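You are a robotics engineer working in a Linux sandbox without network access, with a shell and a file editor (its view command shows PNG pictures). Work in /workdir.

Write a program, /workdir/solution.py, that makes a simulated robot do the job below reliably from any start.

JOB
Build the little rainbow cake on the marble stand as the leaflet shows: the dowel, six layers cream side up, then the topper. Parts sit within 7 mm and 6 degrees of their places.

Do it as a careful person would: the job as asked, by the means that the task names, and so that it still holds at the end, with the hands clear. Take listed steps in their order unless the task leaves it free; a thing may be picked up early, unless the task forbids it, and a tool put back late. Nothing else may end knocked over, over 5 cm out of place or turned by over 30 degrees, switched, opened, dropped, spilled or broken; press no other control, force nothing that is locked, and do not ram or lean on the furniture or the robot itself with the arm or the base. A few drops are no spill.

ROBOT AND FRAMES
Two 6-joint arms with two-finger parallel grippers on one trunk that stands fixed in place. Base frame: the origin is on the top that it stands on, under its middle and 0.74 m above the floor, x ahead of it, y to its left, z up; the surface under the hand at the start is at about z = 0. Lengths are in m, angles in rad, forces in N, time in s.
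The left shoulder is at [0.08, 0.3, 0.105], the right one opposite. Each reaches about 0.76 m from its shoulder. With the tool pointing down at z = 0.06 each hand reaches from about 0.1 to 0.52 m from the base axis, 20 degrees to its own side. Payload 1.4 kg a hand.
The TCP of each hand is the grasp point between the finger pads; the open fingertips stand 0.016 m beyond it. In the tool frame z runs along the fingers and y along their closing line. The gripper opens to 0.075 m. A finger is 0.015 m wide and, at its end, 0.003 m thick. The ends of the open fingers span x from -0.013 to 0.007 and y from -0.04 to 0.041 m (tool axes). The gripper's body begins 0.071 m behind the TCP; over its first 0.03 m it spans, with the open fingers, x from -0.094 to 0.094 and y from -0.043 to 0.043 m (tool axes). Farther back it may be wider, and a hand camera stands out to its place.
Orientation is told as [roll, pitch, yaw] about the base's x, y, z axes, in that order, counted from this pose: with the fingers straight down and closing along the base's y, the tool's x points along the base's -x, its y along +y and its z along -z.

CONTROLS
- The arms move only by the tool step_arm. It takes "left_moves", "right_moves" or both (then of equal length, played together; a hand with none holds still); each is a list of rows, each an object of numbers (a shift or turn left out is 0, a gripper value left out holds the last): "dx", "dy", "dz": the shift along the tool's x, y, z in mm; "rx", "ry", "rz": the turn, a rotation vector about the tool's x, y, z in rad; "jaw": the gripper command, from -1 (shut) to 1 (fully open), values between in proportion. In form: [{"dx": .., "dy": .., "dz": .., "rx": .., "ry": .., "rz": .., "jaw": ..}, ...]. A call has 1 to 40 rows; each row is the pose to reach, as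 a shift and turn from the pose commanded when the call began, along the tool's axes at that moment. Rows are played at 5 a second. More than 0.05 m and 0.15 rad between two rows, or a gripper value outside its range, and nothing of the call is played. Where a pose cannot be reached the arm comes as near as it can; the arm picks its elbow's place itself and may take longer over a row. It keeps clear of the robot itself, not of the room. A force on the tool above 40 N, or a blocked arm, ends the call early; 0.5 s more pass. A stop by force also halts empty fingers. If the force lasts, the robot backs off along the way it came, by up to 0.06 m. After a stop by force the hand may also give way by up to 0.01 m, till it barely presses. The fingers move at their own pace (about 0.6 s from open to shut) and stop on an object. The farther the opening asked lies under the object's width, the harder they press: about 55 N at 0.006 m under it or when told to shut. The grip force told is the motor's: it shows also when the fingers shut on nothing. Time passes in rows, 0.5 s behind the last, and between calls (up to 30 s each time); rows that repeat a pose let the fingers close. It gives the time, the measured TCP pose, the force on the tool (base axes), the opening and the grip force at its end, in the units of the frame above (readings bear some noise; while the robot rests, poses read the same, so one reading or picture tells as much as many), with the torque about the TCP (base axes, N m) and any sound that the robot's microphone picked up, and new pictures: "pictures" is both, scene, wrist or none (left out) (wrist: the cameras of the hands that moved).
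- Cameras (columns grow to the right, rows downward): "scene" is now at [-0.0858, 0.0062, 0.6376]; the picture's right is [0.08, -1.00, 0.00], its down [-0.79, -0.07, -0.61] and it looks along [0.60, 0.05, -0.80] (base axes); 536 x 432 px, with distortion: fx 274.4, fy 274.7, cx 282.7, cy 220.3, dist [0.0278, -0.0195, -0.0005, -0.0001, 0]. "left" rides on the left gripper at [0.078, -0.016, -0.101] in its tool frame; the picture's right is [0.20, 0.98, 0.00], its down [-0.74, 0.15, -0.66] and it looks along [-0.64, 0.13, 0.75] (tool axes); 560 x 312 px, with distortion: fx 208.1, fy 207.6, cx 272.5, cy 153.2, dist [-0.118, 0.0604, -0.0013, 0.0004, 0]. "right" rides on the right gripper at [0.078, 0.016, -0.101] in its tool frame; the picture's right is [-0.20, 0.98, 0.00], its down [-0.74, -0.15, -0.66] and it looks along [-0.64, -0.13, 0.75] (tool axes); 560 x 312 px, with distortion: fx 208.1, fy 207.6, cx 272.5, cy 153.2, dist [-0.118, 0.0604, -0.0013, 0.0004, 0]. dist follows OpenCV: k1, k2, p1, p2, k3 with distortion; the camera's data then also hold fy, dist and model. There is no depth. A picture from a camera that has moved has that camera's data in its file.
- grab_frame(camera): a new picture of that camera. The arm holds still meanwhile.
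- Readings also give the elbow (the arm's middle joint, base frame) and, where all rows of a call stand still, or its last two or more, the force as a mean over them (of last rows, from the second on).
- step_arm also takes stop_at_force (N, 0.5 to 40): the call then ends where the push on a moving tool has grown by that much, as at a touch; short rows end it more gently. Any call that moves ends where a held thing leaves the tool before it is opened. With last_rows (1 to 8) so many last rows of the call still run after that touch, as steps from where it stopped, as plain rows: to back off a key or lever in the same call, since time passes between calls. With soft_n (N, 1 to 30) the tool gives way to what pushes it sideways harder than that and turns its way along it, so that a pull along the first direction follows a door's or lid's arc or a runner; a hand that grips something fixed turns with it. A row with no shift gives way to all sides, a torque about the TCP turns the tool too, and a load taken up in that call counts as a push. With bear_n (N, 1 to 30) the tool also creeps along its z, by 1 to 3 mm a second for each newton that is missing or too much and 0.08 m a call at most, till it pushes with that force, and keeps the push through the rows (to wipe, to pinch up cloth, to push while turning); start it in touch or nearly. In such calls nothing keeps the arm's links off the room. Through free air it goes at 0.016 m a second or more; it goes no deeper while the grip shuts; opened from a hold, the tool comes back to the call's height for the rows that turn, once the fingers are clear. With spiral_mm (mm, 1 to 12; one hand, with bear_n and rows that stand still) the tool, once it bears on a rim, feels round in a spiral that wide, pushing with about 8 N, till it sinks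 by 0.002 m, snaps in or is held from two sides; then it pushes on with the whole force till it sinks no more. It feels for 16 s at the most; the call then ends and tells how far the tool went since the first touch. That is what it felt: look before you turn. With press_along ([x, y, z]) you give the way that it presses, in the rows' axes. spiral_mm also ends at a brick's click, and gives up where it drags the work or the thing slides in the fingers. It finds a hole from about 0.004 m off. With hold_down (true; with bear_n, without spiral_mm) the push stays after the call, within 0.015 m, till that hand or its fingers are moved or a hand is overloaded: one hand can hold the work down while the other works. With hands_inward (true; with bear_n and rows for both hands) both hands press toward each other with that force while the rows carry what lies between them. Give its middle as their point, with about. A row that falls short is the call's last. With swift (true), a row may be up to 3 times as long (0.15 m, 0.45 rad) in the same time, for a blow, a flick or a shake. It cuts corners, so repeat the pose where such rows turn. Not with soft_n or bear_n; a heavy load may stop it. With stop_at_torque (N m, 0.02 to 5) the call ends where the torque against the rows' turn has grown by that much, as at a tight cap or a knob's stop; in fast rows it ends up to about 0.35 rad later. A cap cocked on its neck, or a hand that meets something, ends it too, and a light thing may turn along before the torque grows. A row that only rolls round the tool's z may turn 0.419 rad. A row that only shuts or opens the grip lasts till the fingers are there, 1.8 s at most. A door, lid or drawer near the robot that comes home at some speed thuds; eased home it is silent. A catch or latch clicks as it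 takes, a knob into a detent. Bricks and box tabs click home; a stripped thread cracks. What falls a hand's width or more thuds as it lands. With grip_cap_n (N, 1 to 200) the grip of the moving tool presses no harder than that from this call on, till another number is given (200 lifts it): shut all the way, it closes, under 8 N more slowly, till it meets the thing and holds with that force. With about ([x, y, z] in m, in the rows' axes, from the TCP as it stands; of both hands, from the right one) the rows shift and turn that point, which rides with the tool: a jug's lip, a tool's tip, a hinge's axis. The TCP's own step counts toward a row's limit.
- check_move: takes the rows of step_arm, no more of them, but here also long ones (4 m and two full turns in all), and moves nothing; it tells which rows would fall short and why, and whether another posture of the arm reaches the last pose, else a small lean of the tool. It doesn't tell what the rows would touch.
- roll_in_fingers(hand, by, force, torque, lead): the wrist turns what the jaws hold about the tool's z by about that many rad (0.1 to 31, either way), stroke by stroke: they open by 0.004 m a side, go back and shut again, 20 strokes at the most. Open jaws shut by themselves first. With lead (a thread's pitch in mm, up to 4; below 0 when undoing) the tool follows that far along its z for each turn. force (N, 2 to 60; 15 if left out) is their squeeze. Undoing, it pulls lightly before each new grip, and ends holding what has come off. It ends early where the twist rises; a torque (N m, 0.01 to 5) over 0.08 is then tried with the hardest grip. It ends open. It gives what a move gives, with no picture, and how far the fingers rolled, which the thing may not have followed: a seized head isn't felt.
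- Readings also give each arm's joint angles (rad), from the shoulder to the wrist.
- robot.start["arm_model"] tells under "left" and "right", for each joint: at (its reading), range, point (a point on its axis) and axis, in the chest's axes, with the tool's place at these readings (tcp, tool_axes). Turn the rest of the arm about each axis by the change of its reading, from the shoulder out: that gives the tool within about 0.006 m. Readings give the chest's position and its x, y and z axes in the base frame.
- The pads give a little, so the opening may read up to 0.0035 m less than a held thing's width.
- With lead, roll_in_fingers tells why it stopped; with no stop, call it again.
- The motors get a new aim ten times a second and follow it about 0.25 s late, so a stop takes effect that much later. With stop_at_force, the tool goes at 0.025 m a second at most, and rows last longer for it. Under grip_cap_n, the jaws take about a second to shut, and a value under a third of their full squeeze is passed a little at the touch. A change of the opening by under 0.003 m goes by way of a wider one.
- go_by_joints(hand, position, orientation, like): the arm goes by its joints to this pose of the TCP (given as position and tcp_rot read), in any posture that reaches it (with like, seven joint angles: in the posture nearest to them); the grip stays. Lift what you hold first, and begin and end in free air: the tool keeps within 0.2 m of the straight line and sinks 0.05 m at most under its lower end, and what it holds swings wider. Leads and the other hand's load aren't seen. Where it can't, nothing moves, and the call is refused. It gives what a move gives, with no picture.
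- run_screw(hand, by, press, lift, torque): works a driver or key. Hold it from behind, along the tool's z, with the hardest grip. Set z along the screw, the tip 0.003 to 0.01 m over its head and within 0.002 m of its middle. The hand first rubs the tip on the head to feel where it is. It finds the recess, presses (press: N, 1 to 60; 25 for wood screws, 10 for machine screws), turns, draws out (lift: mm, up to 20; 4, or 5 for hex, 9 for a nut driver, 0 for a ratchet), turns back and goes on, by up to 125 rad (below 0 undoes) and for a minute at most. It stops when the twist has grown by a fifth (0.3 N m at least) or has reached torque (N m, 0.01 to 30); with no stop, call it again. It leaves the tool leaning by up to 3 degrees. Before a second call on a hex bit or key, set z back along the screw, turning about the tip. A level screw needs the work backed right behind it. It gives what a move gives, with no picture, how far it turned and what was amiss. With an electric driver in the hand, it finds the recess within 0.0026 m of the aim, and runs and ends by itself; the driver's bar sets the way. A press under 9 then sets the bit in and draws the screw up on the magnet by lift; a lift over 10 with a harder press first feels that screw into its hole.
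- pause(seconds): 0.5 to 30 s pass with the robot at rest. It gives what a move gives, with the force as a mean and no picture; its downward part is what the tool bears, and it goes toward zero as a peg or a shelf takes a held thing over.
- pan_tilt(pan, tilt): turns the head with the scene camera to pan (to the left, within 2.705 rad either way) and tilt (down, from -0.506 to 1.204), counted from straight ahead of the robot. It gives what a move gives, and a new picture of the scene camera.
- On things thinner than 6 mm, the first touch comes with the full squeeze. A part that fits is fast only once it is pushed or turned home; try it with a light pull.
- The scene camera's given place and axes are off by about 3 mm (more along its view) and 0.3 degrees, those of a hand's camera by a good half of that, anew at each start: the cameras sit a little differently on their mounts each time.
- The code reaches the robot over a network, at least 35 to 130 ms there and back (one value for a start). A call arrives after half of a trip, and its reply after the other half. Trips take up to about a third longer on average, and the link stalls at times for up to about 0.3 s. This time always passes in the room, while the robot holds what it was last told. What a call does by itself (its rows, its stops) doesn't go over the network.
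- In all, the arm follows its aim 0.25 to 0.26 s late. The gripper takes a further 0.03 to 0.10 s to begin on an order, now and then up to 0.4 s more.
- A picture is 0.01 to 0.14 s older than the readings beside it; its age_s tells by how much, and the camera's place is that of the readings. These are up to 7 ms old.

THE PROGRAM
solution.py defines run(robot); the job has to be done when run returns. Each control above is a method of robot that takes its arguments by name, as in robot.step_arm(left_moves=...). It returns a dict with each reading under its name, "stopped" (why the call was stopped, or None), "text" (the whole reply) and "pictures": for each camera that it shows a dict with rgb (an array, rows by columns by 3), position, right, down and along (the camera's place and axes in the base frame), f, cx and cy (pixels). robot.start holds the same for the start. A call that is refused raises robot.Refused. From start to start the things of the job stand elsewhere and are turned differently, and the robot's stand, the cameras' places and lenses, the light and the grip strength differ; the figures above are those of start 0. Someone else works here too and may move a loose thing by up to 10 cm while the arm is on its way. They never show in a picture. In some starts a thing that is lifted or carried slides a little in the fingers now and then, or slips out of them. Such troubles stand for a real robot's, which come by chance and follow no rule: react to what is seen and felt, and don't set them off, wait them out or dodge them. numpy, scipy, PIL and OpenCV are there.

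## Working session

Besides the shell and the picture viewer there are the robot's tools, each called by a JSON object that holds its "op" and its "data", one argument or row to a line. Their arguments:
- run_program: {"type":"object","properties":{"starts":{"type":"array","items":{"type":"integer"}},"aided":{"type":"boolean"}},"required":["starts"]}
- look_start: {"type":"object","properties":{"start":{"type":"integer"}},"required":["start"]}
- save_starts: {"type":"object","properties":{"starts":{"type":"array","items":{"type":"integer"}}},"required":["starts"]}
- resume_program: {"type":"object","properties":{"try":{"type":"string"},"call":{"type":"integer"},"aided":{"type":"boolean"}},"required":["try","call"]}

Start 0 reads:
t: 0.0
left_position: [0.3971, 0.2938, 0.1092]
left_tcp_rot: [-0.012, 0.007, 0.004]
left_ft_force: [-1.1, -0.1, -0.3]
left_wrist_torque: [-0.01, -0.02, 0.01]
left_opening: 0.0749
left_finger_force: 0.0
left_joint angles: [0.01, 0.431, 0.0, 1.361, 1.354, 1.559, 0.014]
left_elbow: [0.1893, 0.3011, 0.3427]
right_position: [0.3976, -0.2943, 0.125]
right_tcp_rot: [0.014, 0.008, -0.003]
right_ft_force: [0.0, 0.1, 0.4]
right_wrist_torque: [0.02, 0.02, 0.01]
right_opening: 0.0751
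right_finger_force: 0.0
right_joint angles: [0.009, 0.44, 0.0, 1.288, 1.422, 1.557, 0.012]
right_elbow: [0.192, -0.2996, 0.3452]
chest position: [-0.0001, 0.0, 0.1051]
chest axes: [[1.0, 0.0, 0.0], [0.0, 1.0, 0.0], [0.0, 0.0, 1.0]]
head pan, tilt: [0.084, 0.92]
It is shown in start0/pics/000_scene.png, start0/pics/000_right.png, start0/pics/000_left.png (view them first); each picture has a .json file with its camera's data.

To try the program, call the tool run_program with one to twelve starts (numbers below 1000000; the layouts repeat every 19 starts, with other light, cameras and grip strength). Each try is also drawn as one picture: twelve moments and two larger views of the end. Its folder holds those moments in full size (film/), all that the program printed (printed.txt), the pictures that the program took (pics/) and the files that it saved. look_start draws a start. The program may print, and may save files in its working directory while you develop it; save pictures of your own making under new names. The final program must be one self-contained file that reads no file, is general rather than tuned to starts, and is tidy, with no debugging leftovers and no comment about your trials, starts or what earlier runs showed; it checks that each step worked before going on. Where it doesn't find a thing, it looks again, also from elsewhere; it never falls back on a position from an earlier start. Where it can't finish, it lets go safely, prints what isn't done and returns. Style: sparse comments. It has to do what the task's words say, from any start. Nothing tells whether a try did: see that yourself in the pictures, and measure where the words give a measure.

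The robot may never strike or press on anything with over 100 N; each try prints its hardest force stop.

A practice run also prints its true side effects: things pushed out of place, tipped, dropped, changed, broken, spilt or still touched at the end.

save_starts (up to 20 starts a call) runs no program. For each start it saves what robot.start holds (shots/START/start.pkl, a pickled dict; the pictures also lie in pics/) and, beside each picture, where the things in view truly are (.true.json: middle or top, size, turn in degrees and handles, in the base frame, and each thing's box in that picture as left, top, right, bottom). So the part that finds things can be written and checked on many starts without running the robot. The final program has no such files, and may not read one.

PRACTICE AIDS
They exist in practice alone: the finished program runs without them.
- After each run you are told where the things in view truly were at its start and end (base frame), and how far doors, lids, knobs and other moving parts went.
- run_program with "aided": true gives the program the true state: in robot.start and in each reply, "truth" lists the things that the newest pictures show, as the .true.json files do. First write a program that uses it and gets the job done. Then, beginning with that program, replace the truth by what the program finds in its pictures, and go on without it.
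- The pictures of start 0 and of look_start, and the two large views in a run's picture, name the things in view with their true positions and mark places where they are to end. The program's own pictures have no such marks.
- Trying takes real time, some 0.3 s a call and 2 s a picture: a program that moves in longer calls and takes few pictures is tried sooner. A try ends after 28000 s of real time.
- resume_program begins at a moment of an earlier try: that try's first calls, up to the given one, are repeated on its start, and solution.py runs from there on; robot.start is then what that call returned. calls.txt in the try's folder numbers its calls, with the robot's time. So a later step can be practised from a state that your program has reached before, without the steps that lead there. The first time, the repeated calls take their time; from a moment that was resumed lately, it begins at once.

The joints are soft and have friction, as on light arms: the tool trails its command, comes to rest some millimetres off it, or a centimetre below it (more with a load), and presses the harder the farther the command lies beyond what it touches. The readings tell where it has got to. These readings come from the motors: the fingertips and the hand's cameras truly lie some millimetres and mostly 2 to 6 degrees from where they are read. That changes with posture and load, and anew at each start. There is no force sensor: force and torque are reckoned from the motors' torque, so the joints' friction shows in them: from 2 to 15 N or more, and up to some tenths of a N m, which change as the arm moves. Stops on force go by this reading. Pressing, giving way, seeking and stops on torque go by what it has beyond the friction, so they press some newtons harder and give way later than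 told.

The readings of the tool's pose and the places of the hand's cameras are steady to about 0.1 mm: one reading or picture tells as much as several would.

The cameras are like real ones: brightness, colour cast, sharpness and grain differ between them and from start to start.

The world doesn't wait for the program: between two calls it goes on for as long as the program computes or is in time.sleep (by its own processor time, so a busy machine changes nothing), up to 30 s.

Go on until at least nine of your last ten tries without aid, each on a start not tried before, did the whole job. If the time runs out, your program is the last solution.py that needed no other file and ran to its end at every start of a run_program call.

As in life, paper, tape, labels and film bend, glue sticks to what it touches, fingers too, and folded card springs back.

```bash
cd /workdir; ls -laR . | head -50; cat start0/pics/*.json; nproc; free -g
```

```text
.:
total 16
drwxr-xr-x  4 agent agent 4096 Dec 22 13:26 .
drwxr-xr-x 22 root  root  4096 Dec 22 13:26 ..
drwxr-xr-x  2 agent agent 4096 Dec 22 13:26 pics
drwxr-xr-x  3 agent agent 4096 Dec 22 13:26 start0

./pics:
total 8
drwxr-xr-x 2 agent agent 4096 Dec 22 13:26 .
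drwxr-xr-x 4 agent agent 4096 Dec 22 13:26 ..

./start0:
total 12
drwxr-xr-x 3 agent agent 4096 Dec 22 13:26 .
drwxr-xr-x 4 agent agent 4096 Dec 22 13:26 ..
drwxr-xr-x 2 agent agent 4096 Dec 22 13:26 pics

./start0/pics:
total 752
drwxr-xr-x 2 agent agent   4096 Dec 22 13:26 .
drwxr-xr-x 3 agent agent   4096 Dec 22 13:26 ..
-rw-r--r-- 1 agent agent    277 Jan  1  1970 000_left.json
-rw-r--r-- 1 agent agent 217831 Jan  1  1970 000_left.png
-rw-r--r-- 1 agent agent    276 Jan  1  1970 000_right.json
-rw-r--r-- 1 agent agent 201864 Jan  1  1970 000_right.png
-rw-r--r-- 1 agent agent    278 Jan  1  1970 000_scene.json
-rw-r--r-- 1 agent agent 321537 Jan  1  1970 000_scene.png
{"position": [0.3203, 0.2784, 0.2105], "right": [-0.2065, 0.9784, -0.0113], "down": [0.7426, 0.1642, 0.6493], "along": [0.6371, 0.1257, -0.7605], "f": 208.1, "cx": 272.5, "cy": 153.2, "fy": 207.6, "dist": [-0.118, 0.0604, -0.0013, 0.0004, 0], "model": "radial", "age_s": 0.014}{"position": [0.322, -0.2789, 0.2265], "right": [0.2063, 0.9784, 0.0112], "down": [0.7442, -0.1643, 0.6474], "along": [0.6353, -0.1252, -0.762], "f": 208.1, "cx": 272.5, "cy": 153.2, "fy": 207.6, "dist": [-0.118, 0.0604, -0.0013, 0.0004, 0], "model": "radial", "age_s": 0.034}{"position": [-0.0858, 0.0062, 0.6376], "right": [0.0838, -0.9965, 0.0], "down": [-0.7926, -0.0667, -0.6061], "along": [0.604, 0.0508, -0.7954], "f": 274.4, "cx": 282.7, "cy": 220.3, "fy": 274.7, "dist": [0.0278, -0.0195, -0.0005, -0.0001, 0], "model": "radial", "age_s": 0.021}2
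               total        used        free      shared  buff/cache   available
Mem:               3           0           3           0           0           3
Swap:              0           0           0
```

View /workdir/start0/pics/000_scene.png

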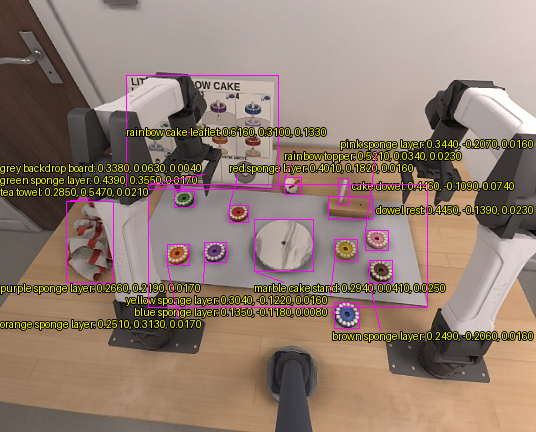

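View /workdir/start0/pics/000_right.png

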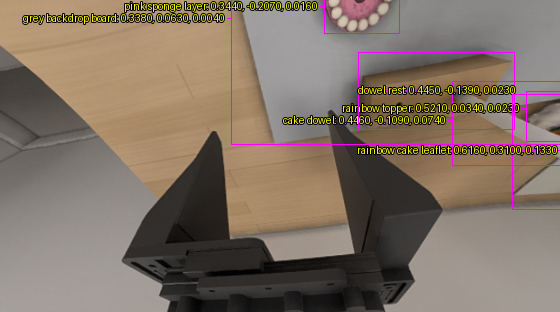

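View /workdir/start0/pics/000_left.png

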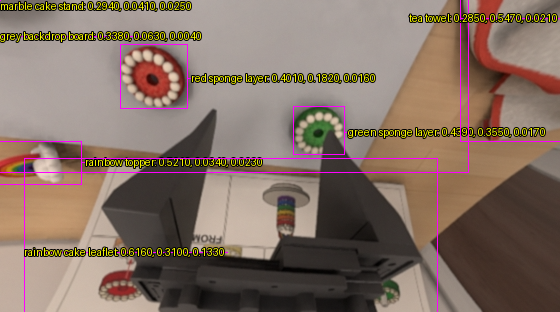

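{"op": "save_starts", "data": {
  "starts": [0,1,2,3,4,5,6,7,8,9,10,11,12,13,14,15,16,17,18,19]
}}

```text
shots/0: start.pkl, pics/000_scene.true.json, pics/000_right.true.json, pics/000_left.true.json
shots/1: start.pkl, pics/000_scene.true.json, pics/000_right.true.json, pics/000_left.true.json
shots/2: start.pkl, pics/000_scene.true.json, pics/000_right.true.json, pics/000_left.true.json
shots/3: start.pkl, pics/000_scene.true.json, pics/000_right.true.json, pics/000_left.true.json
shots/4: start.pkl, pics/000_scene.true.json, pics/000_right.true.json, pics/000_left.true.json
shots/5: start.pkl, pics/000_scene.true.json, pics/000_right.true.json, pics/000_left.true.json
shots/6: start.pkl, pics/000_scene.true.json, pics/000_right.true.json, pics/000_left.true.json
shots/7: start.pkl, pics/000_scene.true.json, pics/000_right.true.json, pics/000_left.true.json
shots/8: start.pkl, pics/000_scene.true.json, pics/000_right.true.json, pics/000_left.true.json
shots/9: start.pkl, pics/000_scene.true.json, pics/000_right.true.json, pics/000_left.true.json
shots/10: start.pkl, pics/000_scene.true.json, pics/000_right.true.json, pics/000_left.true.json
shots/11: start.pkl, pics/000_scene.true.json, pics/000_right.true.json, pics/000_left.true.json
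shots/12: start.pkl, pics/000_scene.true.json, pics/000_right.true.json, pics/000_left.true.json
shots/13: start.pkl, pics/000_scene.true.json, pics/000_right.true.json, pics/000_left.true.json
shots/14: start.pkl, pics/000_scene.true.json, pics/000_right.true.json, pics/000_left.true.json
shots/15: start.pkl, pics/000_scene.true.json, pics/000_right.true.json, pics/000_left.true.json
shots/16: start.pkl, pics/000_scene.true.json, pics/000_right.true.json, pics/000_left.true.json
shots/17: start.pkl, pics/000_scene.true.json, pics/000_right.true.json, pics/000_left.true.json
shots/18: start.pkl, pics/000_scene.true.json, pics/000_right.true.json, pics/000_left.true.json
shots/19: start.pkl, pics/000_scene.true.json, pics/000_right.true.json, pics/000_left.true.json
```

{"op": "look_start", "data": {
  "start": 1
}}

```text
t: 0.0
left_position: [0.397, 0.2934, 0.1171]
left_tcp_rot: [-0.014, 0.005, 0.003]
left_ft_force: [0.4, -0.8, -0.4]
left_wrist_torque: [-0.03, -0.02, 0.05]
left_opening: 0.0749
left_finger_force: 0.1
left_joint angles: [0.01, 0.431, 0.0, 1.332, 1.384, 1.557, 0.014]
left_elbow: [0.1861, 0.2979, 0.3462]
right_position: [0.3976, -0.2937, 0.1248]
right_tcp_rot: [0.014, 0.012, -0.003]
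right_ft_force: [-0.1, -0.2, -0.7]
right_wrist_torque: [0.0, 0.01, -0.02]
right_opening: 0.0751
right_finger_force: 0.0
right_joint angles: [0.01, 0.443, 0.0, 1.285, 1.426, 1.557, 0.014]
right_elbow: [0.1926, -0.2997, 0.341]
chest position: [0.0001, 0.0001, 0.1049]
chest axes: [[1.0, 0.0, 0.0], [0.0, 1.0, 0.0], [0.0, 0.0, 1.0]]
head pan, tilt: [0.312, 1.061]
pictures: runs/002_start1/pics/000_scene.png, runs/002_start1/pics/000_right.png, runs/002_start1/pics/000_left.png
```

```bash
cd /workdir; cat shots/0/pics/000_scene.true.json; echo; ls shots/0/pics; python3 -c "
import pickle
d=pickle.load(open('shots/0/start.pkl','rb'))
for k,v in d.items():
    if k=='pictures':
        for c,p in v.items(): print(c,{a:(b if a!='rgb' else b.shape) for a,b in p.items()})
    else: print(k,':',v)
"; python3 -V; pip list 2>/dev/null
```

```text
{"time_s": 0.0, "things": [{"name": "marble cake stand", "centre": [0.294, 0.041, 0.025], "size": [0.15, 0.15, 0.034], "yaw": -100.0, "tilt": 0, "foot_top_z": [0.008, 0.042], "box": [254, 219, 313, 271]}, {"name": "cake dowel", "centre": [0.446, -0.109, 0.074], "size": [0.01, 0.01, 0.119], "yaw": -91.0, "tilt": 0, "foot_top_z": [0.014, 0.133], "box": [338, 178, 348, 205]}, {"name": "purple sponge layer", "centre": [0.266, 0.219, 0.017], "size": [0.056, 0.056, 0.016], "yaw": 156.0, "tilt": 0, "foot_top_z": [0.008, 0.025], "box": [204, 242, 226, 262]}, {"name": "blue sponge layer", "centre": [0.135, -0.118, 0.008], "size": [0.056, 0.056, 0.016], "yaw": -152.0, "tilt": 0, "foot_top_z": [0.0, 0.016], "box": [334, 302, 359, 328]}, {"name": "green sponge layer", "centre": [0.439, 0.355, 0.017], "size": [0.056, 0.056, 0.016], "yaw": 75.0, "tilt": 0, "foot_top_z": [0.009, 0.025], "box": [174, 191, 194, 207]}, {"name": "yellow sponge layer", "centre":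 [0.304, -0.122, 0.016], "size": [0.056, 0.056, 0.016], "yaw": -165.0, "tilt": 0, "foot_top_z": [0.008, 0.024], "box": [334, 239, 357, 260]}, {"name": "orange sponge layer", "centre": [0.251, 0.313, 0.017], "size": [0.056, 0.056, 0.016], "yaw": 102.0, "tilt": 0, "foot_top_z": [0.009, 0.025], "box": [167, 244, 189, 265]}, {"name": "red sponge layer", "centre": [0.401, 0.182, 0.016], "size": [0.056, 0.056, 0.016], "yaw": -159.0, "tilt": 0, "foot_top_z": [0.008, 0.025], "box": [229, 205, 248, 222]}, {"name": "rainbow topper", "centre": [0.521, 0.034, 0.023], "size": [0.05, 0.05, 0.061], "yaw": 151.0, "tilt": 44, "foot_top_z": [-0.021, 0.066], "box": [284, 177, 301, 194]}, {"name": "pink sponge layer", "centre": [0.344, -0.207, 0.016], "size": [0.056, 0.056, 0.016], "yaw": -91.0, "tilt": 0, "foot_top_z": [0.008, 0.024], "box": [365, 230, 388, 250]}, {"name": "dowel rest", "centre": [0.445, -0.139, 0.023], "size": [0.12, 0.05, 0.03], "yaw": -91.0, "tilt": 0, "foot_top_z": [0.008, 0.038], "box": [328, 196, 372, 219]}, {"name": "brown sponge layer", "centre": [0.249, -0.206, 0.016], "size": [0.056, 0.056, 0.016], "yaw": -91.0, "tilt": 0, "foot_top_z": [0.008, 0.024], "box": [369, 260, 392, 282]}, {"name": "rainbow cake leaflet", "centre": [0.616, 0.31, 0.133], "size": [0.42, 0.193, 0.265], "yaw": -90.0, "tilt": 0, "foot_top_z": [0.0, 0.265], "box": [126, 75, 278, 189]}, {"name": "grey backdrop board", "centre": [0.338, 0.063, 0.004], "size": [0.74, 0.32, 0.008], "yaw": -91.0, "tilt": 0, "foot_top_z": [0.0, 0.009], "box": [148, 184, 427, 307]}, {"name": "tea towel", "centre": [0.285, 0.547, 0.021], "corners": [[0.164, 0.498, 0.005], [0.267, 0.419, 0.016], [0.421, 0.573, 0.019], [0.372, 0.631, 0.016]], "top_z": 0.072, "own_corners": [[0.403, 0.566, 0.001], [0.276, 0.62, 0.001], [0.217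, 0.479, 0.001], [0.244, 0.436, 0.001]], "lies_open": 0.22, "box": [66, 201, 113, 282]}]}
000_left.json
000_left.png
000_left.true.json
000_right.json
000_right.png
000_right.true.json
000_scene.json
000_scene.png
000_scene.true.json
stopped : None
text : t: 0.0
left_position: [0.3971, 0.2938, 0.1092]
left_tcp_rot: [-0.012, 0.007, 0.004]
left_ft_force: [-1.1, -0.1, -0.3]
left_wrist_torque: [-0.01, -0.02, 0.01]
left_opening: 0.0749
left_finger_force: 0.0
left_joint angles: [0.01, 0.431, 0.0, 1.361, 1.354, 1.559, 0.014]
left_elbow: [0.1893, 0.3011, 0.3427]
right_position: [0.3976, -0.2943, 0.125]
right_tcp_rot: [0.014, 0.008, -0.003]
right_ft_force: [0.0, 0.1, 0.4]
right_wrist_torque: [0.02, 0.02, 0.01]
right_opening: 0.0751
right_finger_force: 0.0
right_joint angles: [0.009, 0.44, 0.0, 1.288, 1.422, 1.557, 0.012]
right_elbow: [0.192, -0.2996, 0.3452]
chest position: [-0.0001, 0.0, 0.1051]
chest axes: [[1.0, 0.0, 0.0], [0.0, 1.0, 0.0], [0.0, 0.0, 1.0]]
head pan, tilt: [0.084, 0.92]
t : 0.0
left_position : [0.3971, 0.2938, 0.1092]
left_tcp_rot : [-0.012, 0.007, 0.004]
left_ft_force : [-1.1, -0.1, -0.3]
left_wrist_torque : [-0.01, -0.02, 0.01]
left_opening : 0.0749
left_finger_force : 0.0
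left_joint angles : [0.01, 0.431, 0.0, 1.361, 1.354, 1.559, 0.014]
left_elbow : [0.1893, 0.3011, 0.3427]
right_position : [0.3976, -0.2943, 0.125]
right_tcp_rot : [0.014, 0.008, -0.003]
right_ft_force : [0.0, 0.1, 0.4]
right_wrist_torque : [0.02, 0.02, 0.01]
right_opening : 0.0751
right_finger_force : 0.0
right_joint angles : [0.009, 0.44, 0.0, 1.288, 1.422, 1.557, 0.012]
right_elbow : [0.192, -0.2996, 0.3452]
chest position : [-0.0001, 0.0, 0.1051]
chest axes : [[1.0, 0.0, 0.0], [0.0, 1.0, 0.0], [0.0, 0.0, 1.0]]
head pan, tilt : [0.084, 0.92]
scene {'position': array([-0.0858,  0.0062,  0.6376]), 'right': array([ 0.0838, -0.9965,  0.    ]), 'down': array([-0.7926, -0.0667, -0.6061]), 'along': array([ 0.604 ,  0.0508, -0.7954]), 'f': 274.4, 'cx': 282.7, 'cy': 220.3, 'fy': 274.7, 'dist': array([ 0.0278, -0.0195, -0.0005, -0.0001,  0.    ]), 'model': 'radial', 'age_s': 0.021, 'rgb': (432, 536, 3)}
right {'position': array([ 0.322 , -0.2789,  0.2265]), 'right': array([0.2063, 0.9784, 0.0112]), 'down': array([ 0.7442, -0.1643,  0.6474]), 'along': array([ 0.6353, -0.1252, -0.762 ]), 'f': 208.1, 'cx': 272.5, 'cy': 153.2, 'fy': 207.6, 'dist': array([-0.118 ,  0.0604, -0.0013,  0.0004,  0.    ]), 'model': 'radial', 'age_s': 0.034, 'rgb': (312, 560, 3)}
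left {'position': array([0.3203, 0.2784, 0.2105]), 'right': array([-0.2065,  0.9784, -0.0113]), 'down': array([0.7426, 0.1642, 0.6493]), 'along': array([ 0.6371,  0.1257, -0.7605]), 'f': 208.1, 'cx': 272.5, 'cy': 153.2, 'fy': 207.6, 'dist': array([-0.118 ,  0.0604, -0.0013,  0.0004,  0.    ]), 'model': 'radial', 'age_s': 0.014, 'rgb': (312, 560, 3)}
arm_model : {'left': {'at': [0.01047, 0.43179, 0.0, 1.36188, 1.3542, 1.55823, 0.01396], 'range': [[-2.58309, 3.01942], [-1.53589, 2.05949], [0.0, 0.0], [0.03491, 3.05433], [-1.53589, 1.53589], [0.03491, 3.10669], [-2.05949, 2.05949]], 'point': [[0.06, 0.3, -0.0409], [0.08, 0.2998, 0.0], [0.08, 0.2998, 0.0], [0.1905, 0.2986, 0.2398], [0.4427, 0.2959, 0.2442], [0.4817, 0.2956, 0.1699], [0.442, 0.2955, 0.1349]], 'axis': [[0.0, 0.0, -1.0], [0.0105, 0.9999, 0.0], [0.0, 0.0, 0.0], [0.0105, 0.9999, 0.0], [0.0105, 0.9999, 0.0], [0.9999, -0.0105, -0.0063], [0.0065, 0.0124, 0.9999]], 'slides': [False, False, False, False, False, False, False], 'tcp': [0.3971, 0.2938, 0.0042], 'tool_axes': [[-1.0, -0.0035, 0.0065], [-0.0036, 0.9999, -0.0124], [-0.0065, -0.0124, -0.9999]]}, 'right': {'at': [0.00908, 0.44035, 0.0, 1.28753, 1.42227, 1.55683, 0.01222], 'range': [[-2.58309, 3.01942], [-1.53589, 2.05949], [0.0, 0.0], [0.03491, 3.05433], [-1.53589, 1.53589], [0.03491, 3.10669], [-2.05949, 2.05949]], 'point': [[0.06, -0.3, -0.0409], [0.08, -0.2998, 0.0], [0.08, -0.2998, 0.0], [0.1925, -0.2988, 0.2388], [0.4439, -0.2965, 0.2597], [0.4828, -0.2962, 0.1854], [0.443, -0.2961, 0.1505]], 'axis': [[0.0, 0.0, 1.0], [-0.009, 1.0, 0.0], [0.0, 0.0, 0.0], [-0.009, 1.0, 0.0], [-0.009, 1.0, 0.0], [-0.9999, -0.009, 0.0086], [-0.0088, 0.0139, -0.9999]], 'slides': [False, False, False, False, False, False, False], 'tcp': [0.3978, -0.2941, 0.0199], 'tool_axes':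 [[-1.0, 0.0032, 0.0088], [0.0034, 0.9999, 0.0139], [-0.0088, 0.0139, -0.9999]]}}
Python 3.13.15
```

```bash
cd /workdir; mkdir -p v; python3 -c "
from PIL import Image
for b in range(5):
    W=Image.new('RGB',(536*3,432*3))
    for i in range(4):
        s=b*4+i
        im=Image.open(f'shots/{s}/pics/000_scene.png'); print(s,im.size)
        W.paste(im.resize((804,648),Image.LANCZOS),((i%2)*804,(i//2)*648))
    W.save(f'v/m{b}.png')
"
```

```text
0 (536, 432)
1 (536, 432)
2 (536, 432)
3 (536, 432)
4 (536, 432)
5 (536, 432)
6 (536, 432)
7 (536, 432)
8 (536, 432)
9 (536, 432)
10 (536, 432)
11 (536, 432)
12 (536, 432)
13 (536, 432)
14 (536, 432)
15 (536, 432)
16 (536, 432)
17 (536, 432)
18 (536, 432)
19 (536, 432)
```

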